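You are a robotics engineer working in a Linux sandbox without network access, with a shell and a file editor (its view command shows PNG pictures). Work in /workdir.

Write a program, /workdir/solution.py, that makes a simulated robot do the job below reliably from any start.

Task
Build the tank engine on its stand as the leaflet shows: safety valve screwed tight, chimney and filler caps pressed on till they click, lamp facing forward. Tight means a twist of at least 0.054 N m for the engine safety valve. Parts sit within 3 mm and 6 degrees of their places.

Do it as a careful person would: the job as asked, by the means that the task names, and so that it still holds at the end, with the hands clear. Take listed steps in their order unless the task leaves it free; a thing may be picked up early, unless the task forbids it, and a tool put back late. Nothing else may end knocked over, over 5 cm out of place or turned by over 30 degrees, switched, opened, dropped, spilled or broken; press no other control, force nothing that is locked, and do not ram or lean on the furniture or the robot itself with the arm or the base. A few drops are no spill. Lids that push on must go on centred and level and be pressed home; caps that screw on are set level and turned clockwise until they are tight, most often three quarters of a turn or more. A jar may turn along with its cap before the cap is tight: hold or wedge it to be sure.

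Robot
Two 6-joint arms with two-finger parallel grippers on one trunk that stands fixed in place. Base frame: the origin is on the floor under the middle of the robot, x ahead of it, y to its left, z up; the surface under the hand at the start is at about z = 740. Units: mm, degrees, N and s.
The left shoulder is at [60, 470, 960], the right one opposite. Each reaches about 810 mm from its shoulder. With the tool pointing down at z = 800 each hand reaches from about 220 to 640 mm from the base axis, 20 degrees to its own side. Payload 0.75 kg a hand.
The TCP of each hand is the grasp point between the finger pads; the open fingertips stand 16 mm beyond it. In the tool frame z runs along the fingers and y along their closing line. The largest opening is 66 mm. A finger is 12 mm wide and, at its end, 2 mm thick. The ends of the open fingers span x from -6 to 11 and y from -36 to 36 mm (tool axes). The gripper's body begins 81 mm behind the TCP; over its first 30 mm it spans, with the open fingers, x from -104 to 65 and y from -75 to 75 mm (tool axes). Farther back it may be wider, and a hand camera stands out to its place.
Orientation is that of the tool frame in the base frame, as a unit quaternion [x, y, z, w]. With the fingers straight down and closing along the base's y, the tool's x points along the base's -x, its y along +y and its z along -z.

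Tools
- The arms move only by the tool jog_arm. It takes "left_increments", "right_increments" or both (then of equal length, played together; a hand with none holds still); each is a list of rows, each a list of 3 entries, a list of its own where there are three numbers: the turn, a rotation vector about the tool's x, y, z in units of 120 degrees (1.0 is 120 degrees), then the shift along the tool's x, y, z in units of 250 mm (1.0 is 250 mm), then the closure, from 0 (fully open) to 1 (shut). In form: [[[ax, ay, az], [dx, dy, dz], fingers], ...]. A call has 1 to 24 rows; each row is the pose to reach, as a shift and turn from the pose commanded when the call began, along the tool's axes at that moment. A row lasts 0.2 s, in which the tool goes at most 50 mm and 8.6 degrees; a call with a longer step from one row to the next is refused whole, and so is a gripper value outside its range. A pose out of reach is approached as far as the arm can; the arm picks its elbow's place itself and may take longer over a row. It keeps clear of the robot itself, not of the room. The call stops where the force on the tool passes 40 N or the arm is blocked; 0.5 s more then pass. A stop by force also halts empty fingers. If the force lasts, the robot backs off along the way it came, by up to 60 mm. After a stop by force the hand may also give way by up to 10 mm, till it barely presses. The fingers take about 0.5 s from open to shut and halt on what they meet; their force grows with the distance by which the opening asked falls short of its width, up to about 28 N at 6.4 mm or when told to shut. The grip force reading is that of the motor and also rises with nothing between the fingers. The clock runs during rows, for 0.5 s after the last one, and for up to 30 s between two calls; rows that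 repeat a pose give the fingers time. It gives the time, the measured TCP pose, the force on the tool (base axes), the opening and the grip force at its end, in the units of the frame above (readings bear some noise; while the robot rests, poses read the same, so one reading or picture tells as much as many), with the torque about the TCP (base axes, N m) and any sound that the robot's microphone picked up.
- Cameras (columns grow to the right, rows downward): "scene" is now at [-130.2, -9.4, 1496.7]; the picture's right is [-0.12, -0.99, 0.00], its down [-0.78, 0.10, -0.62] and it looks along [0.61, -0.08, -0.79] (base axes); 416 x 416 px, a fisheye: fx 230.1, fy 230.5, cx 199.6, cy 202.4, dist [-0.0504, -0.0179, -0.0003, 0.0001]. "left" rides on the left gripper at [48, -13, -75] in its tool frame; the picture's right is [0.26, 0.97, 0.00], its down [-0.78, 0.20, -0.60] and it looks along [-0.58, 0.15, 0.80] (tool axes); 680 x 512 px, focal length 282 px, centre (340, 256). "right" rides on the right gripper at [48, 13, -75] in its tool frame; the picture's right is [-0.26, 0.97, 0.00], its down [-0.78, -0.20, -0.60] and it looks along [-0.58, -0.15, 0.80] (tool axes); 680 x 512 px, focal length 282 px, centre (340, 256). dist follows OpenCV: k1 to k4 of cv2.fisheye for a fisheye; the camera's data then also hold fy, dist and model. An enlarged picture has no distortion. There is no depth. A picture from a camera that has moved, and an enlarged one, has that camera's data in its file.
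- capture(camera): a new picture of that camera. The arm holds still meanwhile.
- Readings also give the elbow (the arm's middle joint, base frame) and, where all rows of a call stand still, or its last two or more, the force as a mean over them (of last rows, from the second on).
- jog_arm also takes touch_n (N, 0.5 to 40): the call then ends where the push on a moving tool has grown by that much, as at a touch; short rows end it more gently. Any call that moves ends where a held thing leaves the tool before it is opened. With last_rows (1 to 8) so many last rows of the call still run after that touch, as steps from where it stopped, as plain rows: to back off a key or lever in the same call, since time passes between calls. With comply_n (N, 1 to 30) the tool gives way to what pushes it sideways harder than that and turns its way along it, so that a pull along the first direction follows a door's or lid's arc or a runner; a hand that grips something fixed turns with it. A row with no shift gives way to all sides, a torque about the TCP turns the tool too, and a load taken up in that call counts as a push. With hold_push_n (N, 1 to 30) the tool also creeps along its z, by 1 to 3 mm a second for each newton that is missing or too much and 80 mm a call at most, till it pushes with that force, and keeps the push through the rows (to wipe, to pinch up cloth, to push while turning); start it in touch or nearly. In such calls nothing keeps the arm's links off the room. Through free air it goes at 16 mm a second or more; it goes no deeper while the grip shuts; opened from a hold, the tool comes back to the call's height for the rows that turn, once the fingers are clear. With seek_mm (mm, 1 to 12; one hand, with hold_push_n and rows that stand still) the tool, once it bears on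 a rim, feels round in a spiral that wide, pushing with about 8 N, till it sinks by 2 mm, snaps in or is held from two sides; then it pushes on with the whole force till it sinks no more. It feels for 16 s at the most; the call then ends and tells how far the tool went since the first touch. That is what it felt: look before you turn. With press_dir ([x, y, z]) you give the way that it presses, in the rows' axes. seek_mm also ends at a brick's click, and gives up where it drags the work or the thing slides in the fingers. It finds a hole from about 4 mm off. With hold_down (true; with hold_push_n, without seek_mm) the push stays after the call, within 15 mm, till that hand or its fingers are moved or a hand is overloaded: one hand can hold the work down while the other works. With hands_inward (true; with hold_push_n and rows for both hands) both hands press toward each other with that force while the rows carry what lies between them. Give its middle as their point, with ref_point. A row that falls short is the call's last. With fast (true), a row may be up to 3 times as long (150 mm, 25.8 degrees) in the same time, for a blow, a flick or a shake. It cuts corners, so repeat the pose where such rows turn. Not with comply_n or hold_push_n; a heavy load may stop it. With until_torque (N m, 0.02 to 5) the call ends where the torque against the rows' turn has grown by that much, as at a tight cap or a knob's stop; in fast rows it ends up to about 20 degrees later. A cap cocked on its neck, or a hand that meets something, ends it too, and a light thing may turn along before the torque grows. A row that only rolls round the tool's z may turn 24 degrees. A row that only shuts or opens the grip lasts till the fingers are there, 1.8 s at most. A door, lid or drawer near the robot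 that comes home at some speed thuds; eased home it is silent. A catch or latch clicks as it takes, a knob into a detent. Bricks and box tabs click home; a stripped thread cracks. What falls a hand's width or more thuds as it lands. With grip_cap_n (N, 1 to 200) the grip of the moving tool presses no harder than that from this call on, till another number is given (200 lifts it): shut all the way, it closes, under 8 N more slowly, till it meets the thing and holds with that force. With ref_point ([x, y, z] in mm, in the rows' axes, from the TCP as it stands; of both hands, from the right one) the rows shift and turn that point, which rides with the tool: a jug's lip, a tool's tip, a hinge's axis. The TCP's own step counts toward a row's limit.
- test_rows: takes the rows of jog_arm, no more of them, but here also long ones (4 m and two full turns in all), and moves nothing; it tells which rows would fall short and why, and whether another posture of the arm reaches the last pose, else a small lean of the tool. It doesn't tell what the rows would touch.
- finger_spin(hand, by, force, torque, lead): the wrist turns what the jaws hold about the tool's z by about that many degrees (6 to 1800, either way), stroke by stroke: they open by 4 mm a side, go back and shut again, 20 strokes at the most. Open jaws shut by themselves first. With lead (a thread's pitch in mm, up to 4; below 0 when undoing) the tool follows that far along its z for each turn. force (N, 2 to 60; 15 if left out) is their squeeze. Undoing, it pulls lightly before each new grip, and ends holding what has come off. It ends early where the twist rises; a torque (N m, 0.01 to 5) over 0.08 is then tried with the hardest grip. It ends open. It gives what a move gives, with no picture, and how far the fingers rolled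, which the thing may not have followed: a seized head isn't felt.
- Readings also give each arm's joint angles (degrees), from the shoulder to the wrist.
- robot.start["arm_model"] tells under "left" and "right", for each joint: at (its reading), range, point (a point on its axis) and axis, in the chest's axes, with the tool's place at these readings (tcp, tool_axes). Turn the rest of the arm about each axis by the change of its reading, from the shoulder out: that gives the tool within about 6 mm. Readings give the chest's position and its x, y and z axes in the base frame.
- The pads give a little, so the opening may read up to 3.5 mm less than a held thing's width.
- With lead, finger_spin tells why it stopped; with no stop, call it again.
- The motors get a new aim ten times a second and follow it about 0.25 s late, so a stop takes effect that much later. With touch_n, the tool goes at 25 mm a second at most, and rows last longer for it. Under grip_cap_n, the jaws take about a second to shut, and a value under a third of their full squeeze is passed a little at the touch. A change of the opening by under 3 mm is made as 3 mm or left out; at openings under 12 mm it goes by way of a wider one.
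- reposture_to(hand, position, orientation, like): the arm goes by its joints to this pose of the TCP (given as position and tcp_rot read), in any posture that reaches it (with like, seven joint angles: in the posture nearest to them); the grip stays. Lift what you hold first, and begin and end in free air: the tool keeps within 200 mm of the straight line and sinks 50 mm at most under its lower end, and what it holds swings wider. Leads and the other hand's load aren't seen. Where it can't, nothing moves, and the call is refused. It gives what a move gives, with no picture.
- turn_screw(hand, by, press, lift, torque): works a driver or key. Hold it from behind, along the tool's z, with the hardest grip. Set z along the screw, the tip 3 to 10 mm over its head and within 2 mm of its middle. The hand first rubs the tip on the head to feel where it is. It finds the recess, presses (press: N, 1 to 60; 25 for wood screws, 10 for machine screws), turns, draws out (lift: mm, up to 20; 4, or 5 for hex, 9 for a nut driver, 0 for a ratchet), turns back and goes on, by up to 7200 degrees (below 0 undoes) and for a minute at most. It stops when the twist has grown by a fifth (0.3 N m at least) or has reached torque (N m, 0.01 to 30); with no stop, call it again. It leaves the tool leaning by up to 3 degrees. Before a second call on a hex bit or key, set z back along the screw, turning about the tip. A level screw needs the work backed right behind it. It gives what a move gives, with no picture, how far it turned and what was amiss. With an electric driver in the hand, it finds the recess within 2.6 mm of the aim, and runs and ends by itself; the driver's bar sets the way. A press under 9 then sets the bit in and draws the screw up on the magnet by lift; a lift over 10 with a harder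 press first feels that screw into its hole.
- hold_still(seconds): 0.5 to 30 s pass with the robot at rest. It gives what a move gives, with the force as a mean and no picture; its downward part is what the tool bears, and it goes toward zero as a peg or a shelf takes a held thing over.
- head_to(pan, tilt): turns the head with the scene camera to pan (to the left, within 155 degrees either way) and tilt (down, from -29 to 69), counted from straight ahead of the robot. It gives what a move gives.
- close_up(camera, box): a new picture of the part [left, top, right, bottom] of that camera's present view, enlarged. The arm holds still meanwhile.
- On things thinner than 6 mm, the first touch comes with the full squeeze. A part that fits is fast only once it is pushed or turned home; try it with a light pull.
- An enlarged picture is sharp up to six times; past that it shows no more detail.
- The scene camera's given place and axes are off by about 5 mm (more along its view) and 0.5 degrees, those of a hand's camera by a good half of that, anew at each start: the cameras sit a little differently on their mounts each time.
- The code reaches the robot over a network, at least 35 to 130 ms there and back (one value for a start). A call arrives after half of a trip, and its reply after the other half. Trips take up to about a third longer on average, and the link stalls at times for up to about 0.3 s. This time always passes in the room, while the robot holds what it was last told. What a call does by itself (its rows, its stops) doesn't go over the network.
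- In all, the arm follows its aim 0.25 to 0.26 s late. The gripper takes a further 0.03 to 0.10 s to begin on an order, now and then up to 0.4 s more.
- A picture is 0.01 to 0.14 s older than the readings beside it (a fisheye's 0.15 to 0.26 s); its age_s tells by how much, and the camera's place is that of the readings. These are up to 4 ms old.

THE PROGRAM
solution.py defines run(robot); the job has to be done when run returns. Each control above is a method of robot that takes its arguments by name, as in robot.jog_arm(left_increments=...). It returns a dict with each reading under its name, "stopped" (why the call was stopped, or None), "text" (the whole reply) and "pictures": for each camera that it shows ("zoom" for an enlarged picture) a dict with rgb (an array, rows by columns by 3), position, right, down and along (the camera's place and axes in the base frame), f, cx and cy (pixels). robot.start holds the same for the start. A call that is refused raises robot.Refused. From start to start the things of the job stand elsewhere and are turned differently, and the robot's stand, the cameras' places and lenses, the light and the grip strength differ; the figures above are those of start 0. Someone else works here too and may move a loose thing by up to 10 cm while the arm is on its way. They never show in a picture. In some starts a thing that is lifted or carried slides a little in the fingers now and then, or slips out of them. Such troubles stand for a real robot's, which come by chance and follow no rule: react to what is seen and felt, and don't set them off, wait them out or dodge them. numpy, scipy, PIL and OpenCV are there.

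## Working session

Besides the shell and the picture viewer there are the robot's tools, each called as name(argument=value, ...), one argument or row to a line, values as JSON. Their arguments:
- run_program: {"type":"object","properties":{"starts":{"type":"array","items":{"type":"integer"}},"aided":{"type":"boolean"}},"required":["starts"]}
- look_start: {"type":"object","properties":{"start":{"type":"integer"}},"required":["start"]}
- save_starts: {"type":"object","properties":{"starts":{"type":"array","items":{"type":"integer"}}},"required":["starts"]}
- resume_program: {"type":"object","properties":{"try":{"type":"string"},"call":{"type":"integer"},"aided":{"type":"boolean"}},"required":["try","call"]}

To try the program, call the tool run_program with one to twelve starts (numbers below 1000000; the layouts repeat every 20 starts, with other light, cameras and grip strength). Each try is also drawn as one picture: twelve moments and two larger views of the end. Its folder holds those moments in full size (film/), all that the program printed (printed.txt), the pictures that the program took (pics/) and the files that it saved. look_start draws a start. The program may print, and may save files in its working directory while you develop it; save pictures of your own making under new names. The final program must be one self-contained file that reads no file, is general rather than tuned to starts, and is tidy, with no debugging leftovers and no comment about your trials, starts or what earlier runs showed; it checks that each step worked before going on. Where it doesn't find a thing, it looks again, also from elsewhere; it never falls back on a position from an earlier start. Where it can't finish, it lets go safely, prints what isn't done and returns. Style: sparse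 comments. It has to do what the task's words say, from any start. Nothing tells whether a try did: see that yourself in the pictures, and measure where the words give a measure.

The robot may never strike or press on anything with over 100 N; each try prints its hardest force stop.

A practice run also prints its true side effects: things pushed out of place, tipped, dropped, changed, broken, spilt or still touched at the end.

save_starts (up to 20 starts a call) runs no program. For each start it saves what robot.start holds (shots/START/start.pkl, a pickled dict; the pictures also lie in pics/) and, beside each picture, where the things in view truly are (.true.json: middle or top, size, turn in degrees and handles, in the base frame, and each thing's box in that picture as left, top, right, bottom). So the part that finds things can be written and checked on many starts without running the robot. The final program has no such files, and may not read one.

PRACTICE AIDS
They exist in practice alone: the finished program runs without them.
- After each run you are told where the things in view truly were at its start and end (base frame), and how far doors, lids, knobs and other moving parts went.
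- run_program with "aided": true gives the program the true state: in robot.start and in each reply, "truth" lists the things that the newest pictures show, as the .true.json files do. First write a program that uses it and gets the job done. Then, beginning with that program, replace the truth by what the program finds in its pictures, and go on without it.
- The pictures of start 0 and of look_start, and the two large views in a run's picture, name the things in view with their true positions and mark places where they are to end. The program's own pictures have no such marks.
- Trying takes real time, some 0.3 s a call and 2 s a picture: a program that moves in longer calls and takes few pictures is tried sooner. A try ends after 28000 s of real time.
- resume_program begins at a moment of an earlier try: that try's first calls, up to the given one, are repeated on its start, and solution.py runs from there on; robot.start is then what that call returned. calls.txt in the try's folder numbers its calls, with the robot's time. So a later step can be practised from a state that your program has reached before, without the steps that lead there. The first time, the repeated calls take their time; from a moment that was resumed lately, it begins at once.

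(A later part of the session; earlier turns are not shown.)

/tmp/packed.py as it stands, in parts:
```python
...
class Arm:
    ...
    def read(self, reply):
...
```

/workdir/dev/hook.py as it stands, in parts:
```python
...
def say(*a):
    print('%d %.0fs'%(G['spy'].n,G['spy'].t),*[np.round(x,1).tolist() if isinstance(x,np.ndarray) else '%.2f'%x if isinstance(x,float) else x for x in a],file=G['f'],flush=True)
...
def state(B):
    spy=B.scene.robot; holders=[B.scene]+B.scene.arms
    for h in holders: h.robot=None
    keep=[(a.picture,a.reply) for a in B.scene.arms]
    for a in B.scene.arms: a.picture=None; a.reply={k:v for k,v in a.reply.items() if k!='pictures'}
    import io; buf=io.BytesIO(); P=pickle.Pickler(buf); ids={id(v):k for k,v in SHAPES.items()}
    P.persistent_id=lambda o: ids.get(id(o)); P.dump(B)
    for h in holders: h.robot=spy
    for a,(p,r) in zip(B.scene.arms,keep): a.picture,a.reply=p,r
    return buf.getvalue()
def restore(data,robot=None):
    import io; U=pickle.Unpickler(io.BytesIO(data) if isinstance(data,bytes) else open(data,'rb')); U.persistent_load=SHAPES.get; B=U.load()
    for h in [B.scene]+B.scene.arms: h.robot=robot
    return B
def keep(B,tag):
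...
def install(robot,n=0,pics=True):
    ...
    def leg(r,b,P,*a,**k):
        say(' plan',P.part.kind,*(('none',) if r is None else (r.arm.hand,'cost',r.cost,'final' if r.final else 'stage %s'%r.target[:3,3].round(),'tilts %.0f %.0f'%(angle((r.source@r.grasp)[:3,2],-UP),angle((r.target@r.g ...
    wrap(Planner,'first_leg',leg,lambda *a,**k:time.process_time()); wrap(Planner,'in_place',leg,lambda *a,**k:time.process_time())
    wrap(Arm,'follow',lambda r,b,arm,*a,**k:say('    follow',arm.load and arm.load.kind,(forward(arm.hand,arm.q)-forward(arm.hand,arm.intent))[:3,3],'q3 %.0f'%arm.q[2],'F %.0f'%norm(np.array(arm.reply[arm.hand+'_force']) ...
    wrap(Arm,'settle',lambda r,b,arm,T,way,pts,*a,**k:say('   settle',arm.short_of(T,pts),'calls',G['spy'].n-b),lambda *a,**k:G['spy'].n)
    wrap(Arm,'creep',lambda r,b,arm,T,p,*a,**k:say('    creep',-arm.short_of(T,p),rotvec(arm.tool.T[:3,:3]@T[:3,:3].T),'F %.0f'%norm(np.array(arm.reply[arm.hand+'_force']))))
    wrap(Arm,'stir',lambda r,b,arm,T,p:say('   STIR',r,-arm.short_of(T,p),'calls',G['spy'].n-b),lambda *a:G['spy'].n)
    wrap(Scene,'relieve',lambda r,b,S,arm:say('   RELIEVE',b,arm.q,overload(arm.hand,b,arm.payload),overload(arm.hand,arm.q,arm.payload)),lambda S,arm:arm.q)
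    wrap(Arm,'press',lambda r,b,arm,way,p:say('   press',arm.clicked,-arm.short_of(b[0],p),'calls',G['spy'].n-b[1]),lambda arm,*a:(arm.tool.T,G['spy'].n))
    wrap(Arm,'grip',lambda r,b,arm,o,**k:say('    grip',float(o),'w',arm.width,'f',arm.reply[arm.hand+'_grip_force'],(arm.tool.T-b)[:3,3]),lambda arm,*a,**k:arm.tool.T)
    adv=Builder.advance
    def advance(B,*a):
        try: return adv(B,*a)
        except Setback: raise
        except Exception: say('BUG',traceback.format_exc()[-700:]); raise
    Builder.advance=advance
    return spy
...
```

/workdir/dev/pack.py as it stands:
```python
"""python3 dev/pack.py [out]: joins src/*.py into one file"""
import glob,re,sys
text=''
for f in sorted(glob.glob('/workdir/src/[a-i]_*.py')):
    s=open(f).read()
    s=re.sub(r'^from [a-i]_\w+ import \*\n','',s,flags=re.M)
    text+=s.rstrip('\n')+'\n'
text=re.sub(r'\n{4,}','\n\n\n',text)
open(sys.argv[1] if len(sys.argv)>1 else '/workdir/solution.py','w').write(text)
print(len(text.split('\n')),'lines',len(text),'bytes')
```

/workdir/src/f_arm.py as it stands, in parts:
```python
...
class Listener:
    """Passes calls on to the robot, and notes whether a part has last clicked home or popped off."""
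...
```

```bash
cd /workdir; cat src/f_arm.py; cat dev/full.py
```

```text
from e_search import *


# ---------------------------------------------------------------- an arm: what it reads, where it truly is, how to move it

OPEN, RUN = 66.0, 14
# Spreads of what makes the readings untrue: the shoulder's pose, the joints' zeros, the tool's mount and a local rest.
ERRORS = np.r_[[7] * 3, [0.6] * 3, 0.7, 1, 1, 2.5, 2.5, 2.5, [1.5] * 3, [0.5] * 3, [0.35] * 3, [0.1] * 3]
SAG, PLAY = np.array([0, 0.15, 0.09, 0, 0, 0]), np.array([0.14, 0.6, 0.4, 0.12, 0.22, 0.15])
PLAY_UNDER_LOAD = np.array([0, 0.06, 0, 0, 0, 0])
NEGLIGIBLE, RUN_UP = np.array([0.04, 0.06, 0.08, 0.15, 0.12, 0.2]), np.array([0.35, 0.5, 0.5, 0.4, 0.4, 0.5])
STIFFNESS, SHOULDER_TORQUE = np.array([240, 240, 240, 120, 120, 120]), 13.5
# Degrees a row: for the elbow by its angle, for a rising shoulder by its overload.
ELBOW_PACE, SHOULDER_PACE = ((20, 35, 50, 65), (0.8, 2, 5, 20)), ((-1.2, -0.6, 0, 0.5), (8, 2.5, 0.8, 0.35))


class Setback(Exception):
    """A step that didn't work out and may be tried again."""


class Listener:
    """Passes calls on to the robot, and notes whether a part has last clicked home or popped off."""

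    def __init__(self, robot):
        self.robot, self.start, self.Refused, self.clicked = robot, robot.start, robot.Refused, False

    def __getattr__(self, control):
        def call(**arguments):
            reply = getattr(self.robot, control)(**arguments)
            for sound in re.findall("snap|click|pop", " ".join(re.findall("heard.*", reply.get("text", "")))):
                self.clicked = sound != "pop"
            return reply
        return call


def six(v):
    return frame(rot(v[..., 3:]), v[..., :3])


def torques(hand, q, payload):
    """What the arm's own weight, and what a load, puts on each joint."""
    T, axes, points = chain(hand, q)

    def of(mass, at, last=5):
        return 9.81e-3 * mass * np.sum(axes * np.cross(at[..., None, :] - points, UP), -1) * (np.arange(6) <= last)

    own = of(1.2, points[..., 1:3, :].mean(-2), 1) + of(1, points[..., 2:4, :].mean(-2), 2) + of(1, points[..., 3, :] + 80 * T[..., :3, 2])
    return own, of(payload, T[..., :3, 3])


def overload(hand, q, payload):
    """By how many N m an arm is too heavy for its shoulder to raise it briskly."""
    return -sum(torques(hand, q, payload))[..., 1] - SHOULDER_TORQUE


def offsets(hand, q, side, payload):
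    """How far the joints' commands have to run ahead: by their sag and, on the side that they move to, their friction."""
    own, load = torques(hand, q, payload)
    return SAG * own + np.degrees(load / STIFFNESS) + side * (PLAY + PLAY_UNDER_LOAD * np.abs(own + load))


def between(a, b, count):
    return a + np.multiply.outer(np.arange(1, count + 1) / count, b - a)


def straight(A, B, count):
    change = between(np.zeros(6), np.r_[B[:3, 3] - A[:3, 3], rotvec(B[:3, :3] @ A[:3, :3].T)], count)
    return frame(rot(change[:, 3:]) @ A[:3, :3], A[:3, 3] + change[:, :3])


def pose_of(picture):
    axes = np.array([picture[name] for name in ("right", "down", "along")]).T
    return frame(Rotation.from_matrix(axes).as_matrix(), picture["position"])


def view_of(picture, camera, screens=()):
    return View(picture["rgb"], picture["f"], (picture["cx"], picture["cy"]), camera, screens)


class Arm:
    """Poses are true ones, in the frame of the bench as seen; joint angles are as read."""

    def __init__(self, robot, hand):
        self.robot, self.hand = robot, hand
        self.tool = Body("palm", SHAPES["palm"], np.eye(4))
        self.camera, self.camera_fits = Camera(camera_mount(hand), self.tool), []
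        self.fingers = [Body("finger", SHAPES[name], np.eye(4), self.tool) for name in ("finger", "other finger")]
        self.errors, self.spread = np.zeros(len(ERRORS)), np.diag(ERRORS ** 2)
        self.opening, self.load, self.q, self.picture = OPEN, None, None, None
        self.read(robot.start)
        self.command, self.intent, self.side, self.trim = forward(hand, self.q), self.q, np.ones(6), np.zeros(6)
        self.in_step = False

    def read(self, reply):
        hand = self.hand
        q = np.array(reply[hand + "_joint angles"])[[0, 1, 3, 4, 5, 6]] * MIRROR[hand]
        T, J, weights = forward(hand, q), jacobian(hand, q), np.array([1.5, 1.5, 1.5, 0.3, 0.3, 0.3])
        rest = np.r_[reply[hand + "_position"] - T[:3, 3],
                     rotvec(Rotation.from_quat(reply[hand + "_tcp_rot"]).as_matrix() @ T[:3, :3].T)]
        q += np.linalg.solve(np.eye(6) + J.T * weights @ J, J.T * weights @ rest)
        if self.q is not None:
            kept = np.r_[np.ones(18), np.full(6, np.exp(-norm(q - self.q) / 25))]
            self.errors *= kept
            self.spread = self.spread * np.outer(kept, kept) + np.diag((1 - kept ** 2) * ERRORS ** 2)
        self.reply, self.q, self.width = reply, q, reply[hand + "_width"]
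        self.tool.T = self.pose(q)
        for finger, side in zip(self.fingers, SIDES):
            finger.local = shift(0, side * self.width / 2, 0)

    def call(self, control, **arguments):
        try:
            self.read(getattr(self.robot, control)(**arguments))
        except self.robot.Refused as refusal:
            raise Setback(f"the {self.hand} arm refused: {refusal}") from None

    def ends(self, errors):
        base = shift(SHOULDER[self.hand]) @ six(errors[..., :6]) @ shift(-SHOULDER[self.hand])
        return base, six(errors[..., 12:18] + errors[..., 18:])

    def pose(self, q, errors=None):
        errors = self.errors if errors is None else errors
        base, mount = self.ends(errors)
        return base @ forward(self.hand, q + errors[..., 6:12]) @ mount

    def joints(self, T):
        base, mount = self.ends(self.errors)
        return joints_for(self.hand, inv(base) @ T @ inv(mount)) - self.errors[6:12]

    def sensitivity(self):
        here = self.tool.at(self.pose(self.q))
        return np.array([offset(self.tool.at(T), here.T) for T in self.pose(self.q, self.errors + np.eye(24) / 100)]).T * 100

    def doubt(self):
        H = self.sensitivity()
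        return H @ self.spread @ H.T

    def learn(self, spread):
        """Takes the tool's pose, as just fitted to a picture with that covariance, into the errors."""
        H, seen = self.sensitivity(), self.tool.at(self.tool.T)
        before = H @ self.spread @ H.T
        gain = self.spread @ H.T @ np.linalg.inv(before)
        for _ in range(2):
            self.errors += gain @ offset(seen, self.pose(self.q))
        self.spread -= gain @ (before - spread) @ gain.T
        self.tool.T = self.pose(self.q)

    def within_reach(self, T, reach=603):
        """Poses drawn in, level, as far as the wrist needs."""
        base, mount = self.ends(self.errors)
        wrist = (inv(base) @ T @ inv(mount) @ [0, 0, -WRIST, 1])[..., :3] - SHOULDER[self.hand]
        excess = norm(wrist[..., :2]) - np.sqrt(np.maximum(reach ** 2 - wrist[..., 2] ** 2, 0))
        return frame(p=-unit(wrist * [1, 1, 0]) * np.maximum(excess, 0)[..., None]) @ T

    def jog(self, poses, **options):
        """Commands poses, a row each; more rows where the elbow is nearly straight, as its friction reads as a force there."""
        poses = np.vstack([self.command[None], poses])
        elbow = joints_for(self.hand, poses)[:, 2]
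        counts = np.abs(np.diff(elbow)) // np.interp(np.minimum(elbow[:-1], elbow[1:]), *ELBOW_PACE) + 1
        poses = np.vstack([straight(A, B, int(count)) for A, B, count in zip(poses, poses[1:], counts)])
        for chunk in np.array_split(poses, -(-len(poses) // 24)):
            rows = [[(rotvec(D[:3, :3]) / 120).tolist(), (D[:3, 3] / 250).tolist(), 1 - self.opening / OPEN]
                    for D in inv(self.command) @ chunk]
            self.call("jog_arm", **{self.hand + "_increments": rows}, **options)
            self.command = chunk[-1]
            if self.reply["stopped"] or "out of reach" in self.reply["text"]:
                self.command, self.intent, self.in_step = forward(self.hand, self.q), self.q, False
                raise Setback(f"the {self.hand} arm stopped: {self.reply['stopped'] or 'out of reach'}")

    @property
    def payload(self):
        return WEIGHTS.get(self.load.kind, 0.02) if self.load else 0

    @property
    def overloaded(self):
        return overload(self.hand, self.q, self.payload) > 0.4

    def follow(self, path, pace=45.0):
        """Runs along a fine path of joint angles at so many mm a row."""
        held, side = [self.intent], [self.side]
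        for q in path:
            side.append(np.where((q - held[-1]) * side[-1] < -NEGLIGIBLE, -side[-1], side[-1]))
            held.append(np.where((q - held[-1]) * side[-1] > 0, q, held[-1]))
        held, side = np.array(held), np.array(side)
        self.trim *= np.exp(-(norm(held[-1] - held[0]) / 30) ** 2)
        aims = held + self.trim + offsets(self.hand, held, side, self.payload)
        aims[0] = joints_for(self.hand, self.command)
        steps = forward(self.hand, aims)
        steps = inv(steps[:-1]) @ steps[1:]
        travel = norm(np.diff(forward(self.hand, held)[:, :3, 3], axis=0))
        rise = -np.diff(held[:, 1]) / np.interp(overload(self.hand, held[1:], self.payload), *SHOULDER_PACE)
        rows = np.max([norm(steps[:, :3, 3]) / 44, norm(rotvec(steps[:, :3, :3])) / 7.8, travel / pace, rise], 0)
        rows = np.r_[0, np.cumsum(rows + 1e-6)]
        marks = np.r_[between(0, max(rows[-1] - max(0.3, min(4.5 / pace, 0.7)), 0.5 * rows[-1]), int(rows[-1]) + 1), rows[-1], rows[-1]]
        self.intent, self.side = held[-1], side[-1]
        self.jog(forward(self.hand, np.stack([np.interp(marks, rows, column) for column in aims.T], 1)))

    def line(self, *poses):
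        """The joint path of straight moves through poses."""
        path, last = [], self.pose(self.intent)
        for T in poses:
            count = int(max(norm(T[:3, 3] - last[:3, 3]), norm(rotvec(T[:3, :3] @ last[:3, :3].T))) / 1.5) + 3
            path.append(self.joints(self.within_reach(straight(last, T, count))))
            last = T
        return np.vstack(path)

    def move(self, *poses, **options):
        self.follow(self.line(*poses), **options)

    def slide(self, step, pace=4.0):
        """Shifts the command without turning it; small turns come in jumps."""
        count = int(np.clip(round(norm(step) / pace), 1, 20))
        self.jog(frame(p=np.vstack([between(np.zeros(3), step, count), step])) @ self.command)
        self.intent = self.q

    def short_of(self, T, point):
        return apply(T, point) - apply(self.tool.T, point)

    def creep(self, T, point, way):
        """Goes on along a way, in short steps, till a point of the tool is where a pose has it or bears on something.

        Returns what is left of the way. It steers only a little, as a joint that had to turn back would stick."""
        left, stalled = self.short_of(T, point) @ way, 0
        for _ in range(14):
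            if left < 0.9 or stalled > 7:
                break
            along, aside = min(left, 5.5), self.short_of(T, point) - left * way
            self.slide(along * way + unit(aside) * min(norm(aside), 0.12 * along))
            gained = left - self.short_of(T, point) @ way
            left, stalled = left - gained, stalled + max(along - gained, 2) if gained < 0.5 * along else 0
        return left

    def stir(self, T, point):
        """Leans lightly on what a point of the tool has met above a pose, and feels round in a spiral; True once it sinks."""
        height, start = -self.short_of(T, point)[2], RANDOM.uniform(0, 360)
        for turns in between(0, 4, 96).reshape(8, -1):
            ring = about("z", start + 360 * turns)[:, 0] * (2 + turns[:, None])
            self.follow(self.joints(self.within_reach(frame(p=ring + (height - 6) * UP) @ T)), pace=2.5)
            if -self.short_of(T, point)[2] < max(height - 3, 1.5):
                self.move(shift(-self.short_of(T, point) - UP) @ T, pace=2.5)
                return True
        return False

    def lower(self, T, point, tolerance):
        """Creeps down to a pose, feeling for the way where it meets something; False if it stays too high."""
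        for attempt in range(5):
            if self.creep(T, point, -UP) < tolerance:
                return True
            if attempt == 4 or not self.stir(T, point):
                return False

    def settle(self, T, way, points, tolerance):
        """Comes to a pose with each joint turning as it will further along a way; then again, trimmed by what it missed,
        till points of the tool lie within a tolerance across that way."""
        q = self.joints(T)
        onward = q - self.joints(self.within_reach(shift(-RUN * way) @ T))
        start = q - np.where(np.abs(onward) > 0.08, np.sign(onward), self.side) * np.maximum(np.abs(onward), RUN_UP)
        for attempt in range(4):
            self.follow(between(self.intent, start, 12), pace=15)
            self.follow(between(start, q, 12), pace=7)
            miss = self.short_of(T, points)
            if miss.mean(0) @ way > 7:
                self.follow(between(q, start, 12), pace=15)
                raise Setback("something is in the hand's way")
            if attempt == 3 or norm(np.cross(miss, way)).max() < tolerance * (1 + attempt / 3):
                return
            self.trim += (0.6 if attempt else 0.85) * (q - self.q)

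    def press(self, way, point):
        """Leans on what a point of the tool touches, harder and harder till it clicks; then eases off.

        Each joint is commanded on by what it will yield, so the arm stays put. The shoulder's torque tells the force best."""
        before, q, force = self.tool.T, joints_for(self.hand, self.command), 0
        give = np.degrees(way @ np.degrees(jacobian(self.hand, self.q, point)[:3]) / 1000 / STIFFNESS)
        lever = jacobian(self.hand, self.q, [0, 0, -WRIST])[:3, 1]
        for step in (9, 4, 4, 4, 4, 4, 4, 4):
            push = -(self.reply[self.hand + "_force"] @ lever) / (way @ lever)
            if self.robot.clicked or self.short_of(before, point)[2] > 9 or push > 28:
                break
            self.jog(forward(self.hand, q + np.outer(force + step * np.array([0.4, 0.8, 1, 1]), give)))
            force += step
        self.jog(forward(self.hand, q + np.outer(np.r_[between(force, 0, 6), 0], give)))
        self.intent = self.q

    def grip(self, opening, **options):
        self.opening = float(np.clip(opening, 0, OPEN))
        self.jog(np.array([self.command] * 2), **options)

    def get_in_step(self):
        """Commands the present posture anew, in free air, after which the commanded pose is known."""
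        q = self.q + offsets(self.hand, self.q, 0, self.payload)
        self.command = forward(self.hand, q)
        self.call("reposture_to", hand=self.hand, position=self.command[:3, 3].tolist(),
                  orientation=Rotation.from_matrix(self.command[:3, :3]).as_quat().tolist(),
                  like=np.insert(q * MIRROR[self.hand], 2, 0).tolist())
        self.intent, self.trim, self.in_step = self.q, np.zeros(6), True

    def view(self):
        self.picture = self.robot.capture(camera=self.hand)["pictures"][self.hand]
        return view_of(self.picture, self.camera, self.fingers)

    def close_up(self, view, body, margin=12):
        """An enlarged view of a body in the last picture, or that picture where the body is large in it."""
        uv = view.project(apply(body.T, hull_corners(body.shape)))
        size = max(1.25 * np.ptp(uv, axis=0).max() + 2 * margin, 100)
        if size > 330:
            return view
        corner = np.clip((uv.min(0) + uv.max(0) - size) / 2, 0, view.size - size)
        zoom = self.robot.close_up(camera=self.hand, box=np.r_[corner, corner + size].astype(int).tolist())["pictures"]["zoom"]
        camera = Camera(frame((inv(pose_of(self.picture)) @ pose_of(zoom))[:3, :3]), view.camera)
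        camera.balance = view.camera.balance
        return view_of(zoom, camera, view.screens)

    def find_fingers(self, view):
        """Fits the camera's place on the tool to the fingers in a view of it."""
        given, fingers, found = camera_mount(self.hand), [finger.at(finger.local) for finger in self.fingers], []
        camera = Camera(given)
        views = [View(view.levels[0], view.f, view.centre, camera)]
        for start in [self.camera.local, *frame(p=RANDOM.normal(0, 4, (24, 3))) @ given]:
            camera.local = start
            fit(views, fingers, {camera: leeway(2.4, 0.3)}, (), (4, 2, 1.2, 0.8), homes={camera: given})
            found.append((edge_support(views, fingers, []), offset(camera, given)))
        self.camera_fits.append(max(found, key=lambda f: f[0] - norm(f[1][:3]) ** 2 / 2500)[1])
        camera.local = given
        nudge(camera, np.median(self.camera_fits, 0))
        self.camera.local = camera.local
import sys; sys.path.insert(0,'/workdir/dev')
from hook import *
@experiment(5400)
def run(robot):
    B=G['B']=Builder(install(robot)); LOG.append(G['spy'].texts)
    B.build()
    B.empty_hands()
    for arm in B.scene.arms: B.scene.park(arm)
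    print('undone',[n for n in SEATS if n not in B.fitted])
```

```bash
cd /workdir; python3 - <<'E'
s=open('dev/hook.py').read()
s=s.replace("say('   press',arm.clicked,","say('   press',arm.robot.clicked,")
s=s.replace("holders=[B.scene]+B.scene.arms","holders=[B,B.scene]+B.scene.arms")
s=s.replace("    for h in [B.scene]+B.scene.arms: h.robot=robot\n","    robot=Listener(robot) if robot else None\n    for h in [B,B.scene]+B.scene.arms: h.robot=robot\n")
open('dev/hook.py','w').write(s)
s=open('dev/full.py').read().replace('5400','1700'); open('dev/full.py','w').write(s)
E
grep -n "def experiment" -A28 dev/dv.py; python3 dev/pack.py /tmp/packed.py; cd /tmp && python3 -c "
import time; t=time.time(); import packed; print('import ok',time.time()-t)"; cd /workdir; cp dev/full.py solution.py; rm -rf /tmp/src_037; cp -r src /tmp/src_037; grep -h "heard" runs/036_start61/trace.txt | cut -c1-200 | head; df -h /workdir | tail -1
```

```text
49:def experiment(seconds):
50-    def wrap(f):
51-        def run(robot):
52-            import traceback; watchdog(seconds)
53-            try: f(robot)
54-            except Exception: print(traceback.format_exc()[-900:])
55-            finally: pickle.dump(LOG,open('log.pkl','wb'))
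56-        return run
57-    return wrap
2626 lines 136675 bytes
import ok 2.6382744312286377
861 1433s    ! jog_arm ['heard: snap']
889 1493s    ! jog_arm ['heard: snap']
890 1495s    ! jog_arm ['heard: pop']
922 1539s    ! jog_arm ['heard: snap']
/dev/vda        252G   11G   71G  13% /
```

run_program(
  starts=[84,80,83,96,82,87,88,90,91,92,95,99],
  aided=true,
)

```text
start 84: the program crashed; ended at 666 s after 367 calls; force stops 0; side effects: lo smokebox is still touched; picture: runs/037_start84/film.png
truly, at the start (base frame, mm): wheelset middle [351.0, 159.0, 770.0], turned -145.0 degrees; wheelset middle [484.0, 224.0, 770.0], turned 176.0 degrees; engine chassis middle [313.0, -116.0, 770.0], turned 97.0 degrees; side tank middle [468.0, 81.0, 767.0], turned -171.0 degrees; side tank middle [375.0, 249.0, 767.0], turned -167.0 degrees; smokebox middle [624.0, 25.0, 765.0], turned -83.0 degrees; engine boiler middle [585.0, 233.0, 779.0], turned -15.0 degrees; gas tank middle [509.0, -487.0, 773.0], turned -82.0 degrees; engine cab middle [713.0, -422.0, 782.0], turned 37.0 degrees; coal bunker middle [400.0, -310.0, 767.0], turned 100.0 degrees; cab roof middle [301.0, -395.0, 761.0], turned 146.0 degrees; steam dome middle [444.0, -449.0, 762.0], turned -152.0 degrees; sand dome middle [388.0, -377.0, 760.0], turned 48.0 degrees; footplate toolbox middle [406.0, -189.0, 758.0], turned 109.0 degrees; engine safety valve middle [609.0, -255.0, 748.0], turned 162.0 degrees; filler cap middle [616.0, -325.0, 746.0], turned 156.0 degrees
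truly, at the end (base frame, mm): wheelset middle [480.0, -85.0, 784.0], turned 90.0 degrees; wheelset middle [480.0, -175.0, 784.0], turned -90.0 degrees; engine chassis middle [480.0, -128.0, 796.0], turned -89.0 degrees; side tank middle [468.0, 81.0, 767.0], turned -171.0 degrees; side tank middle [375.0, 249.0, 767.0], turned -167.0 degrees; smokebox middle [351.0, -138.0, 803.0], turned -151.0 degrees; engine boiler middle [585.0, 233.0, 779.0], turned -15.0 degrees; engine cab middle [713.0, -422.0, 782.0], turned 37.0 degrees; coal bunker middle [400.0, -310.0, 767.0], turned 100.0 degrees; cab roof middle [301.0, -395.0, 761.0], turned 146.0 degrees; footplate toolbox middle [457.0, -45.0, 819.0], turned 91.0 degrees; filler cap middle [251.0, 53.0, 746.0], turned -170.0 degrees; tank engine board middle [435.0, -130.0, 750.0], turned -90.0 degrees; erecting stand middle [480.0, -130.0, 766.0], turned -90.0 degrees; leaflet middle [746.0, -132.0, 873.0], turned -91.0 degrees

start 80: the program crashed; ended at 922 s after 563 calls; force stops 0; side effects: lo boiler is still touched; picture: runs/037_start80/film.png
truly, at the start (base frame, mm): wheelset middle [385.0, 136.0, 771.0], turned -90.0 degrees; wheelset middle [321.0, -2.0, 765.0], turned -65.0 degrees; engine chassis middle [400.0, -178.0, 770.0], turned -94.0 degrees; side tank middle [449.0, 44.0, 767.0], turned 57.0 degrees; side tank middle [485.0, 161.0, 767.0], turned 134.0 degrees; smokebox middle [623.0, -64.0, 784.0], turned 78.0 degrees; engine boiler middle [635.0, 210.0, 779.0], turned 43.0 degrees; gas tank middle [602.0, -607.0, 753.0], turned 178.0 degrees; engine cab middle [585.0, -380.0, 791.0], turned -94.0 degrees; coal bunker middle [429.0, -582.0, 749.0], turned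 82.0 degrees; cab roof middle [331.0, -453.0, 761.0], turned 179.0 degrees; sand dome middle [368.0, -346.0, 760.0], turned -92.0 degrees; head lamp middle [613.0, -113.0, 761.0], turned 154.0 degrees; footplate toolbox middle [398.0, -414.0, 758.0], turned -180.0 degrees; engine safety valve middle [665.0, 92.0, 748.0], turned -167.0 degrees; engine chimney middle [654.0, -212.0, 755.0], turned -6.0 degrees
truly, at the end (base frame, mm): wheelset middle [531.0, -135.0, 784.0], turned 90.0 degrees; engine chassis middle [530.0, -178.0, 796.0], turned -91.0 degrees; side tank middle [496.0, -177.0, 828.0], turned -91.0 degrees; side tank middle [565.0, -178.0, 828.0], turned -91.0 degrees; smokebox middle [531.0, -97.0, 845.0], turned -91.0 degrees; engine boiler middle [530.0, -175.0, 843.0], turned -91.0 degrees; gas tank middle [602.0, -607.0, 753.0], turned 178.0 degrees; engine cab middle [543.0, -438.0, 791.0], turned -150.0 degrees; coal bunker middle [429.0, -582.0, 749.0], turned 82.0 degrees; cab roof middle [331.0, -453.0, 761.0], turned 179.0 degrees; head lamp middle [532.0, -67.0, 822.0], turned -88.0 degrees; footplate toolbox middle [496.0, -94.0, 819.0], turned 89.0 degrees; engine safety valve middle [665.0, 92.0, 748.0], turned -167.0 degrees; engine chimney middle [443.0, -360.0, 759.0], turned -124.0 degrees; erecting stand middle [530.0, -180.0, 766.0], turned -90.0 degrees; tank engine board middle [485.0, -180.0, 750.0], turned -90.0 degrees

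start 83: the program crashed; ended at 907 s after 513 calls; force stops 0; side effects: none; picture: runs/037_start83/film.png
truly, at the start (base frame, mm): wheelset middle [403.0, 310.0, 770.0], turned -47.0 degrees; wheelset middle [431.0, 20.0, 770.0], turned -8.0 degrees; engine chassis middle [335.0, 33.0, 765.0], turned 90.0 degrees; side tank middle [389.0, 253.0, 767.0], turned -179.0 degrees; side tank middle [495.0, 339.0, 767.0], turned 99.0 degrees; smokebox middle [695.0, 267.0, 775.0], turned 122.0 degrees; engine boiler middle [590.0, 270.0, 782.0], turned -94.0 degrees; gas tank middle [665.0, -236.0, 764.0], turned 61.0 degrees; engine cab middle [588.0, -259.0, 791.0], turned 157.0 degrees; coal bunker middle [476.0, -215.0, 767.0], turned -10.0 degrees; cab roof middle [354.0, -387.0, 761.0], turned -143.0 degrees; steam dome middle [315.0, -272.0, 753.0], turned -30.0 degrees; sand dome middle [297.0, -174.0, 750.0], turned 68.0 degrees; head lamp middle [624.0, 51.0, 761.0], turned -95.0 degrees; footplate toolbox middle [417.0, -139.0, 758.0], turned -179.0 degrees; engine safety valve middle [569.0, 152.0, 757.0], turned -20.0 degrees
truly, at the end (base frame, mm): engine chassis middle [531.0, -28.0, 796.0], turned -90.0 degrees; side tank middle [497.0, -28.0, 828.0], turned -90.0 degrees; side tank middle [566.0, -28.0, 828.0], turned -90.0 degrees; smokebox middle [479.0, 301.0, 784.0], turned -170.0 degrees; engine boiler middle [590.0, 270.0, 782.0], turned -94.0 degrees; gas tank middle [432.0, 4.0, 773.0], turned 22.0 degrees; engine cab middle [566.0, -290.0, 791.0], turned 70.0 degrees; coal bunker middle [476.0, -215.0, 767.0], turned -10.0 degrees; cab roof middle [354.0, -387.0, 761.0], turned -143.0 degrees; steam dome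 middle [315.0, -272.0, 753.0], turned -30.0 degrees; engine safety valve middle [410.0, 384.0, 748.0], turned -42.0 degrees; engine chimney middle [432.0, -324.0, 759.0], turned -161.0 degrees; filler cap middle [506.0, 225.0, 755.0], turned 37.0 degrees; tank engine board middle [485.0, -30.0, 750.0], turned -90.0 degrees; erecting stand middle [530.0, -30.0, 766.0], turned -90.0 degrees

start 96: the program crashed; ended at 841 s after 473 calls; force stops 0; side effects: none; picture: runs/037_start96/film.png
truly, at the start (base frame, mm): wheelset middle [325.0, 276.0, 765.0], turned 114.0 degrees; wheelset middle [380.0, 99.0, 770.0], turned 57.0 degrees; engine chassis middle [400.0, -78.0, 770.0], turned -94.0 degrees; side tank middle [471.0, 129.0, 767.0], turned -82.0 degrees; side tank middle [515.0, 195.0, 767.0], turned -89.0 degrees; smokebox middle [666.0, 205.0, 780.0], turned -128.0 degrees; engine boiler middle [542.0, 308.0, 779.0], turned 165.0 degrees; gas tank middle [610.0, -335.0, 773.0], turned -171.0 degrees; engine cab middle [689.0, -143.0, 779.0], turned -6.0 degrees; coal bunker middle [500.0, -286.0, 767.0], turned 153.0 degrees; cab roof middle [410.0, -417.0, 761.0], turned -140.0 degrees; steam dome middle [344.0, -327.0, 762.0], turned -9.0 degrees; sand dome middle [526.0, -346.0, 760.0], turned 178.0 degrees; head lamp middle [771.0, -364.0, 752.0], turned -171.0 degrees; footplate toolbox middle [396.0, -244.0, 758.0], turned 89.0 degrees; engine safety valve middle [622.0, -219.0, 757.0], turned 91.0 degrees
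truly, at the end (base frame, mm): wheelset middle [530.0, -125.0, 784.0], turned -90.0 degrees; engine chassis middle [529.0, -78.0, 796.0], turned -91.0 degrees; side tank middle [495.0, -77.0, 828.0], turned -91.0 degrees; side tank middle [564.0, -78.0, 828.0], turned -91.0 degrees; smokebox middle [666.0, 205.0, 780.0], turned -128.0 degrees; engine boiler middle [542.0, 308.0, 779.0], turned 165.0 degrees; engine cab middle [535.0, -396.0, 793.0], turned 85.0 degrees; coal bunker middle [500.0, -286.0, 767.0], turned 153.0 degrees; cab roof middle [410.0, -417.0, 761.0], turned -140.0 degrees; steam dome middle [344.0, -327.0, 762.0], turned -9.0 degrees; head lamp middle [530.0, 33.0, 822.0], turned -95.0 degrees; footplate toolbox middle [494.0, 6.0, 819.0], turned -91.0 degrees; engine safety valve middle [431.0, -324.0, 757.0], turned 37.0 degrees; filler cap middle [303.0, -60.0, 746.0], turned -126.0 degrees; filler cap middle [300.0, -2.0, 746.0], turned 131.0 degrees; erecting stand middle [530.0, -80.0, 766.0], turned -90.0 degrees

start 82: the program crashed; ended at 920 s after 529 calls; force stops 0; side effects: none; picture: runs/037_start82/film.png
truly, at the start (base frame, mm): wheelset middle [397.0, 268.0, 770.0], turned 169.0 degrees; wheelset middle [325.0, 411.0, 765.0], turned -165.0 degrees; engine chassis middle [400.0, 22.0, 770.0], turned -94.0 degrees; side tank middle [516.0, 233.0, 767.0], turned -134.0 degrees; side tank middle [451.0, 408.0, 765.0], turned 21.0 degrees; smokebox middle [608.0, 254.0, 784.0], turned 56.0 degrees; engine boiler middle [623.0, 389.0, 779.0], turned 22.0 degrees; gas tank middle [685.0, -333.0, 753.0], turned -92.0 degrees; engine cab middle [574.0, -173.0, 791.0], turned -79.0 degrees; coal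 bunker middle [386.0, -376.0, 764.0], turned 147.0 degrees; cab roof middle [347.0, -259.0, 761.0], turned 97.0 degrees; steam dome middle [463.0, -375.0, 757.0], turned -23.0 degrees; sand dome middle [528.0, -358.0, 760.0], turned 160.0 degrees; footplate toolbox middle [495.0, -306.0, 758.0], turned -167.0 degrees; engine safety valve middle [653.0, 316.0, 748.0], turned 177.0 degrees; engine chimney middle [670.0, -274.0, 750.0], turned -77.0 degrees
truly, at the end (base frame, mm): wheelset middle [531.0, -26.0, 784.0], turned 90.0 degrees; wheelset middle [531.0, 65.0, 784.0], turned 90.0 degrees; engine chassis middle [530.0, 21.0, 796.0], turned -90.0 degrees; side tank middle [496.0, 21.0, 828.0], turned -89.0 degrees; side tank middle [565.0, 22.0, 828.0], turned -90.0 degrees; smokebox middle [530.0, 103.0, 845.0], turned -90.0 degrees; engine boiler middle [531.0, 25.0, 843.0], turned -90.0 degrees; gas tank middle [685.0, -333.0, 753.0], turned -92.0 degrees; engine cab middle [474.0, -204.0, 791.0], turned -130.0 degrees; coal bunker middle [386.0, -376.0, 764.0], turned 147.0 degrees; cab roof middle [347.0, -259.0, 761.0], turned 97.0 degrees; steam dome middle [463.0, -375.0, 757.0], turned -23.0 degrees; head lamp middle [530.0, 133.0, 822.0], turned -90.0 degrees; footplate toolbox middle [494.0, 104.0, 819.0], turned -90.0 degrees; engine safety valve middle [531.0, -8.0, 887.0], turned 116.0 degrees; filler cap middle [507.0, 334.0, 755.0], turned -108.0 degrees

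start 87: the program crashed; ended at 915 s after 574 calls; force stops 0; side effects: none; picture: runs/037_start87/film.png
truly, at the start (base frame, mm): wheelset middle [465.0, 302.0, 770.0], turned -13.0 degrees; wheelset middle [373.0, 211.0, 770.0], turned -64.0 degrees; engine chassis middle [387.0, -16.0, 770.0], turned -94.0 degrees; side tank middle [387.0, 391.0, 767.0], turned 3.0 degrees; side tank middle [492.0, 410.0, 766.0], turned 69.0 degrees; smokebox middle [685.0, 129.0, 760.0], turned 31.0 degrees; engine boiler middle [591.0, 394.0, 779.0], turned 133.0 degrees; gas tank middle [547.0, -291.0, 773.0], turned 134.0 degrees; engine cab middle [615.0, -205.0, 791.0], turned 96.0 degrees; coal bunker middle [407.0, -222.0, 767.0], turned -63.0 degrees; cab roof middle [400.0, -290.0, 761.0], turned -86.0 degrees; steam dome middle [443.0, -356.0, 762.0], turned -173.0 degrees; sand dome middle [316.0, -295.0, 755.0], turned 51.0 degrees; footplate toolbox middle [309.0, -242.0, 748.0], turned 67.0 degrees; engine safety valve middle [540.0, 216.0, 757.0], turned -123.0 degrees; engine chimney middle [649.0, -371.0, 750.0], turned 19.0 degrees
truly, at the end (base frame, mm): engine chassis middle [531.0, 23.0, 796.0], turned -90.0 degrees; side tank middle [496.0, 23.0, 828.0], turned -90.0 degrees; side tank middle [565.0, 23.0, 828.0], turned -90.0 degrees; smokebox middle [531.0, 104.0, 845.0], turned -91.0 degrees; engine boiler middle [531.0, 25.0, 843.0], turned -90.0 degrees; gas tank middle [547.0, -291.0, 773.0], turned 134.0 degrees; engine cab middle [350.0, -425.0, 782.0], turned -50.0 degrees; coal bunker middle [407.0, -222.0, 767.0], turned -63.0 degrees; cab roof middle [400.0, -290.0, 761.0], turned -86.0 degrees; steam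 dome middle [443.0, -356.0, 762.0], turned -173.0 degrees; sand dome middle [316.0, -296.0, 755.0], turned 52.0 degrees; engine safety valve middle [531.0, -8.0, 886.0], turned -9.0 degrees; engine chimney middle [649.0, -371.0, 750.0], turned 19.0 degrees; filler cap middle [683.0, -281.0, 746.0], turned 121.0 degrees; erecting stand middle [530.0, 20.0, 766.0], turned -90.0 degrees; tank engine board middle [485.0, 20.0, 750.0], turned -90.0 degrees

start 88: the program crashed; ended at 814 s after 455 calls; force stops 0; side effects: none; picture: runs/037_start88/film.png
truly, at the start (base frame, mm): wheelset middle [463.0, 314.0, 770.0], turned -15.0 degrees; wheelset middle [353.0, 181.0, 770.0], turned -100.0 degrees; engine chassis middle [350.0, -28.0, 770.0], turned -94.0 degrees; side tank middle [410.0, 245.0, 767.0], turned -90.0 degrees; side tank middle [317.0, 342.0, 767.0], turned 177.0 degrees; smokebox middle [570.0, -3.0, 784.0], turned 162.0 degrees; engine boiler middle [576.0, 297.0, 782.0], turned -55.0 degrees; gas tank middle [491.0, -447.0, 753.0], turned -178.0 degrees; engine cab middle [710.0, -260.0, 782.0], turned -177.0 degrees; coal bunker middle [286.0, -288.0, 767.0], turned -90.0 degrees; cab roof middle [367.0, -391.0, 761.0], turned -33.0 degrees; sand dome middle [455.0, -276.0, 760.0], turned -5.0 degrees; head lamp middle [540.0, -278.0, 761.0], turned 137.0 degrees; footplate toolbox middle [449.0, -327.0, 758.0], turned 21.0 degrees; engine safety valve middle [560.0, 60.0, 767.0], turned -90.0 degrees; engine chimney middle [560.0, -368.0, 759.0], turned 67.0 degrees
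truly, at the end (base frame, mm): engine chassis middle [479.0, -29.0, 796.0], turned -90.0 degrees; side tank middle [444.0, -28.0, 828.0], turned -90.0 degrees; side tank middle [514.0, -28.0, 828.0], turned -90.0 degrees; engine boiler middle [479.0, -26.0, 843.0], turned -90.0 degrees; gas tank middle [491.0, -447.0, 753.0], turned -178.0 degrees; engine cab middle [710.0, -260.0, 782.0], turned -177.0 degrees; coal bunker middle [286.0, -288.0, 767.0], turned -90.0 degrees; cab roof middle [367.0, -391.0, 761.0], turned -33.0 degrees; sand dome middle [455.0, -276.0, 760.0], turned -5.0 degrees; engine safety valve middle [479.0, -59.0, 888.0], turned 131.0 degrees; engine chimney middle [561.0, -368.0, 759.0], turned -2.0 degrees; erecting stand middle [480.0, -30.0, 766.0], turned -90.0 degrees; tank engine board middle [435.0, -30.0, 750.0], turned -90.0 degrees; leaflet middle [781.0, 36.0, 873.0], turned -82.0 degrees

start 90: the program crashed; ended at 796 s after 395 calls; force stops 0; side effects: lo tank0 is still touched; picture: runs/037_start90/film.png
truly, at the start (base frame, mm): wheelset middle [305.0, 327.0, 770.0], turned 141.0 degrees; wheelset middle [335.0, 201.0, 771.0], turned -90.0 degrees; engine chassis middle [350.0, -28.0, 770.0], turned -94.0 degrees; side tank middle [410.0, 245.0, 767.0], turned -90.0 degrees; side tank middle [477.0, 216.0, 767.0], turned 89.0 degrees; smokebox middle [539.0, 168.0, 784.0], turned 139.0 degrees; engine boiler middle [619.0, 335.0, 779.0], turned -1.0 degrees; gas tank middle [499.0, -301.0, 773.0], turned 167.0 degrees; engine cab middle [705.0, -381.0, 782.0], turned 24.0 degrees; coal bunker middle [385.0, -213.0, 767.0], turned 131.0 degrees; cab roof middle [299.0, -345.0, 761.0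], turned -68.0 degrees; steam dome middle [451.0, -385.0, 762.0], turned -156.0 degrees; sand dome middle [267.0, -232.0, 751.0], turned -101.0 degrees; head lamp middle [624.0, -201.0, 752.0], turned 114.0 degrees; footplate toolbox middle [328.0, -202.0, 758.0], turned 128.0 degrees; engine chimney middle [585.0, -52.0, 758.0], turned 8.0 degrees
truly, at the end (base frame, mm): engine chassis middle [479.0, -28.0, 796.0], turned -90.0 degrees; side tank middle [409.0, 245.0, 785.0], turned -90.0 degrees; side tank middle [477.0, 216.0, 767.0], turned 89.0 degrees; engine boiler middle [619.0, 335.0, 779.0], turned -1.0 degrees; gas tank middle [499.0, -301.0, 773.0], turned 167.0 degrees; engine cab middle [705.0, -381.0, 782.0], turned 24.0 degrees; coal bunker middle [385.0, -213.0, 767.0], turned 131.0 degrees; cab roof middle [299.0, -345.0, 761.0], turned -68.0 degrees; steam dome middle [451.0, -385.0, 762.0], turned -156.0 degrees; engine safety valve middle [452.0, 313.0, 757.0], turned -143.0 degrees; engine chimney middle [397.0, 140.0, 773.0], turned -131.0 degrees; filler cap middle [419.0, 378.0, 746.0], turned 152.0 degrees; filler cap middle [412.0, -320.0, 755.0], turned 37.0 degrees; tank engine board middle [435.0, -30.0, 750.0], turned -90.0 degrees; erecting stand middle [480.0, -30.0, 766.0], turned -90.0 degrees

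start 91: the program crashed; ended at 900 s after 527 calls; force stops 0; side effects: lo valve is still touched; picture: runs/037_start91/film.png
truly, at the start (base frame, mm): wheelset middle [471.0, 315.0, 770.0], turned 25.0 degrees; wheelset middle [354.0, 232.0, 770.0], turned -101.0 degrees; engine chassis middle [400.0, 22.0, 770.0], turned -94.0 degrees; side tank middle [376.0, 415.0, 764.0], turned -26.0 degrees; side tank middle [515.0, 295.0, 767.0], turned -89.0 degrees; smokebox middle [627.0, 278.0, 784.0], turned 175.0 degrees; engine boiler middle [668.0, 363.0, 779.0], turned -33.0 degrees; gas tank middle [686.0, -275.0, 764.0], turned 130.0 degrees; engine cab middle [599.0, -211.0, 791.0], turned -126.0 degrees; coal bunker middle [353.0, -303.0, 767.0], turned 73.0 degrees; cab roof middle [437.0, -343.0, 761.0], turned 176.0 degrees; steam dome middle [399.0, -164.0, 762.0], turned -33.0 degrees; sand dome middle [335.0, -348.0, 760.0], turned 109.0 degrees; head lamp middle [571.0, -288.0, 761.0], turned 21.0 degrees; footplate toolbox middle [449.0, -192.0, 758.0], turned -98.0 degrees; engine safety valve middle [665.0, 178.0, 748.0], turned 64.0 degrees
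truly, at the end (base frame, mm): engine chassis middle [530.0, 23.0, 796.0], turned -90.0 degrees; side tank middle [495.0, 23.0, 828.0], turned -90.0 degrees; side tank middle [564.0, 23.0, 828.0], turned -90.0 degrees; smokebox middle [530.0, 104.0, 845.0], turned -90.0 degrees; engine boiler middle [530.0, 26.0, 843.0], turned -90.0 degrees; engine cab middle [599.0, -211.0, 791.0], turned -126.0 degrees; coal bunker middle [353.0, -303.0, 767.0], turned 73.0 degrees; cab roof middle [437.0, -343.0, 761.0], turned 176.0 degrees; steam dome middle [399.0, -164.0, 762.0], turned -33.0 degrees; head lamp middle [530.0, 134.0, 822.0], turned -90.0 degrees; footplate toolbox middle [494.0, 106.0, 819.0], turned 90.0 degrees; engine safety valve middle [531.0, -7.0, 887.0], turned -79.0 degrees; filler cap middle [304.0, -2.0, 746.0], turned 143.0 degrees; filler cap middle [304.0, 132.0, 746.0], turned -71.0 degrees; erecting stand middle [530.0, 20.0, 766.0], turned -90.0 degrees; tank engine board middle [485.0, 20.0, 750.0], turned -90.0 degrees

start 92: the program crashed; ended at 874 s after 523 calls; force stops 0; side effects: lo valve is still touched; picture: runs/037_start92/film.png
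truly, at the start (base frame, mm): wheelset middle [462.0, 260.0, 770.0], turned 96.0 degrees; wheelset middle [361.0, 179.0, 770.0], turned 59.0 degrees; engine chassis middle [400.0, 22.0, 770.0], turned -94.0 degrees; side tank middle [458.0, 390.0, 767.0], turned -11.0 degrees; side tank middle [515.0, 295.0, 767.0], turned -89.0 degrees; smokebox middle [731.0, 301.0, 775.0], turned 169.0 degrees; engine boiler middle [590.0, 320.0, 782.0], turned -94.0 degrees; gas tank middle [724.0, -287.0, 764.0], turned 159.0 degrees; engine cab middle [548.0, -231.0, 791.0], turned 106.0 degrees; coal bunker middle [333.0, -158.0, 767.0], turned 35.0 degrees; cab roof middle [316.0, -344.0, 758.0], turned -176.0 degrees; steam dome middle [399.0, -184.0, 762.0], turned -41.0 degrees; footplate toolbox middle [450.0, -276.0, 758.0], turned 108.0 degrees; engine chimney middle [614.0, -327.0, 759.0], turned -96.0 degrees; erecting stand middle [530.0, 20.0, 766.0], turned -90.0 degrees; tank engine board middle [485.0, 20.0, 750.0], turned -90.0 degrees
truly, at the end (base frame, mm): engine chassis middle [530.0, 21.0, 796.0], turned -90.0 degrees; side tank middle [495.0, 22.0, 828.0], turned -90.0 degrees; side tank middle [564.0, 21.0, 828.0], turned -90.0 degrees; smokebox middle [530.0, 102.0, 845.0], turned -90.0 degrees; engine boiler middle [530.0, 24.0, 843.0], turned -90.0 degrees; gas tank middle [724.0, -287.0, 764.0], turned 159.0 degrees; engine cab middle [446.0, -416.0, 782.0], turned -110.0 degrees; coal bunker middle [333.0, -158.0, 767.0], turned 35.0 degrees; cab roof middle [316.0, -344.0, 758.0], turned -176.0 degrees; steam dome middle [399.0, -184.0, 762.0], turned -41.0 degrees; engine safety valve middle [530.0, -9.0, 888.0], turned 156.0 degrees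; engine chimney middle [614.0, -327.0, 759.0], turned -96.0 degrees; erecting stand middle [530.0, 20.0, 766.0], turned -90.0 degrees; tank engine board middle [485.0, 20.0, 750.0], turned -90.0 degrees; leaflet middle [790.0, 19.0, 873.0], turned -88.0 degrees

start 95: the program crashed; ended at 862 s after 497 calls; force stops 0; side effects: lo valve is still touched; picture: runs/037_start95/film.png
truly, at the start (base frame, mm): wheelset middle [415.0, 364.0, 765.0], turned -3.0 degrees; wheelset middle [305.0, 157.0, 770.0], turned 40.0 degrees; engine chassis middle [350.0, -28.0, 770.0], turned -94.0 degrees; side tank middle [333.0, 357.0, 766.0], turned -53.0 degrees; side tank middle [465.0, 245.0, 767.0], turned -89.0 degrees; smokebox middle [608.0, 214.0, 775.0], turned 7.0 degrees; engine boiler middle [540.0, 270.0, 782.0], turned -94.0 degrees; engine cab middle [631.0, -305.0, 786.0], turned 156.0 degrees; coal bunker middle [366.0, -204.0, 767.0], turned 92.0 degrees; cab roof middle [320.0, -279.0, 761.0], turned -4.0 degrees; steam dome middle [310.0, -402.0, 762.0], turned -142.0 degrees; sand dome middle [376.0, -280.0, 760.0], turned 122.0 degrees; head lamp middle [585.0, 18.0, 761.0], turned 71.0 degrees; footplate toolbox middle [394.0, -398.0, 758.0], turned -36.0 degrees; engine safety valve middle [572.0, 142.0, 757.0], turned 73.0 degrees; engine chimney middle [618.0, -137.0, 750.0], turned 59.0 degrees
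truly, at the end (base frame, mm): engine chassis middle [479.0, -28.0, 796.0], turned -90.0 degrees; side tank middle [445.0, -28.0, 828.0], turned -90.0 degrees; side tank middle [514.0, -28.0, 828.0], turned -90.0 degrees; smokebox middle [479.0, 53.0, 845.0], turned -90.0 degrees; engine boiler middle [480.0, -26.0, 843.0], turned -90.0 degrees; engine cab middle [631.0, -305.0, 786.0], turned 156.0 degrees; coal bunker middle [366.0, -204.0, 767.0], turned 92.0 degrees; cab roof middle [320.0, -279.0, 761.0], turned -4.0 degrees; steam dome middle [310.0, -402.0, 762.0], turned -142.0 degrees; sand dome middle [376.0, -280.0, 760.0], turned 122.0 degrees; engine safety valve middle [480.0, -59.0, 886.0], turned 23.0 degrees; engine chimney middle [441.0, -340.0, 759.0], turned 53.0 degrees; filler cap middle [510.0, -323.0, 755.0], turned 50.0 degrees; filler cap middle [549.0, -270.0, 755.0], turned 66.0 degrees; erecting stand middle [480.0, -30.0, 766.0], turned -90.0 degrees; tank engine board middle [435.0, -30.0, 750.0], turned -90.0 degrees

start 99: the program crashed; ended at 675 s after 288 calls; force stops 0; side effects: lo toolbox is still touched; picture: runs/037_start99/film.png
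truly, at the start (base frame, mm): wheelset middle [320.0, 377.0, 770.0], turned -25.0 degrees; wheelset middle [422.0, 271.0, 770.0], turned -95.0 degrees; engine chassis middle [350.0, 72.0, 770.0], turned -94.0 degrees; side tank middle [462.0, 352.0, 767.0], turned 76.0 degrees; side tank middle [363.0, 465.0, 764.0], turned -153.0 degrees; smokebox middle [630.0, 349.0, 775.0], turned 177.0 degrees; engine boiler middle [591.0, 435.0, 779.0], turned 21.0 degrees; gas tank middle [546.0, -223.0, 773.0], turned -150.0 degrees; engine cab middle [520.0, -373.0, 762.0], turned 83.0 degrees; coal bunker middle [423.0, -130.0, 767.0], turned -94.0 degrees; cab roof middle [307.0, -232.0, 761.0], turned -100.0 degrees; steam dome middle [460.0, -260.0, 762.0], turned 59.0 degrees; sand dome middle [286.0, -137.0, 760.0], turned -140.0 degrees; head lamp middle [489.0, -176.0, 761.0], turned -29.0 degrees; footplate toolbox middle [422.0, -266.0, 758.0], turned -91.0 degrees; engine safety valve middle [608.0, 85.0, 748.0], turned -131.0 degrees
truly, at the end (base frame, mm): engine chassis middle [479.0, 71.0, 796.0], turned -90.0 degrees; side tank middle [462.0, 352.0, 767.0], turned 76.0 degrees; side tank middle [363.0, 465.0, 764.0], turned -153.0 degrees; smokebox middle [630.0, 349.0, 775.0], turned 177.0 degrees; engine boiler middle [591.0, 435.0, 779.0], turned 21.0 degrees; engine cab middle [520.0, -373.0, 762.0], turned 83.0 degrees; coal bunker middle [423.0, -130.0, 767.0], turned -94.0 degrees; cab roof middle [307.0, -232.0, 761.0], turned -100.0 degrees; footplate toolbox middle [359.0, -2.0, 760.0], turned 170.0 degrees; engine safety valve middle [401.0, 243.0, 757.0], turned -162.0 degrees; engine chimney middle [345.0, -131.0, 773.0], turned -95.0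 degrees; filler cap middle [251.0, 2.0, 746.0], turned 142.0 degrees; filler cap middle [254.0, 66.0, 746.0], turned 54.0 degrees; tank engine board middle [435.0, 70.0, 750.0], turned -90.0 degrees; erecting stand middle [480.0, 70.0, 766.0], turned -90.0 degrees; leaflet middle [789.0, 67.0, 873.0], turned -89.0 degrees
```

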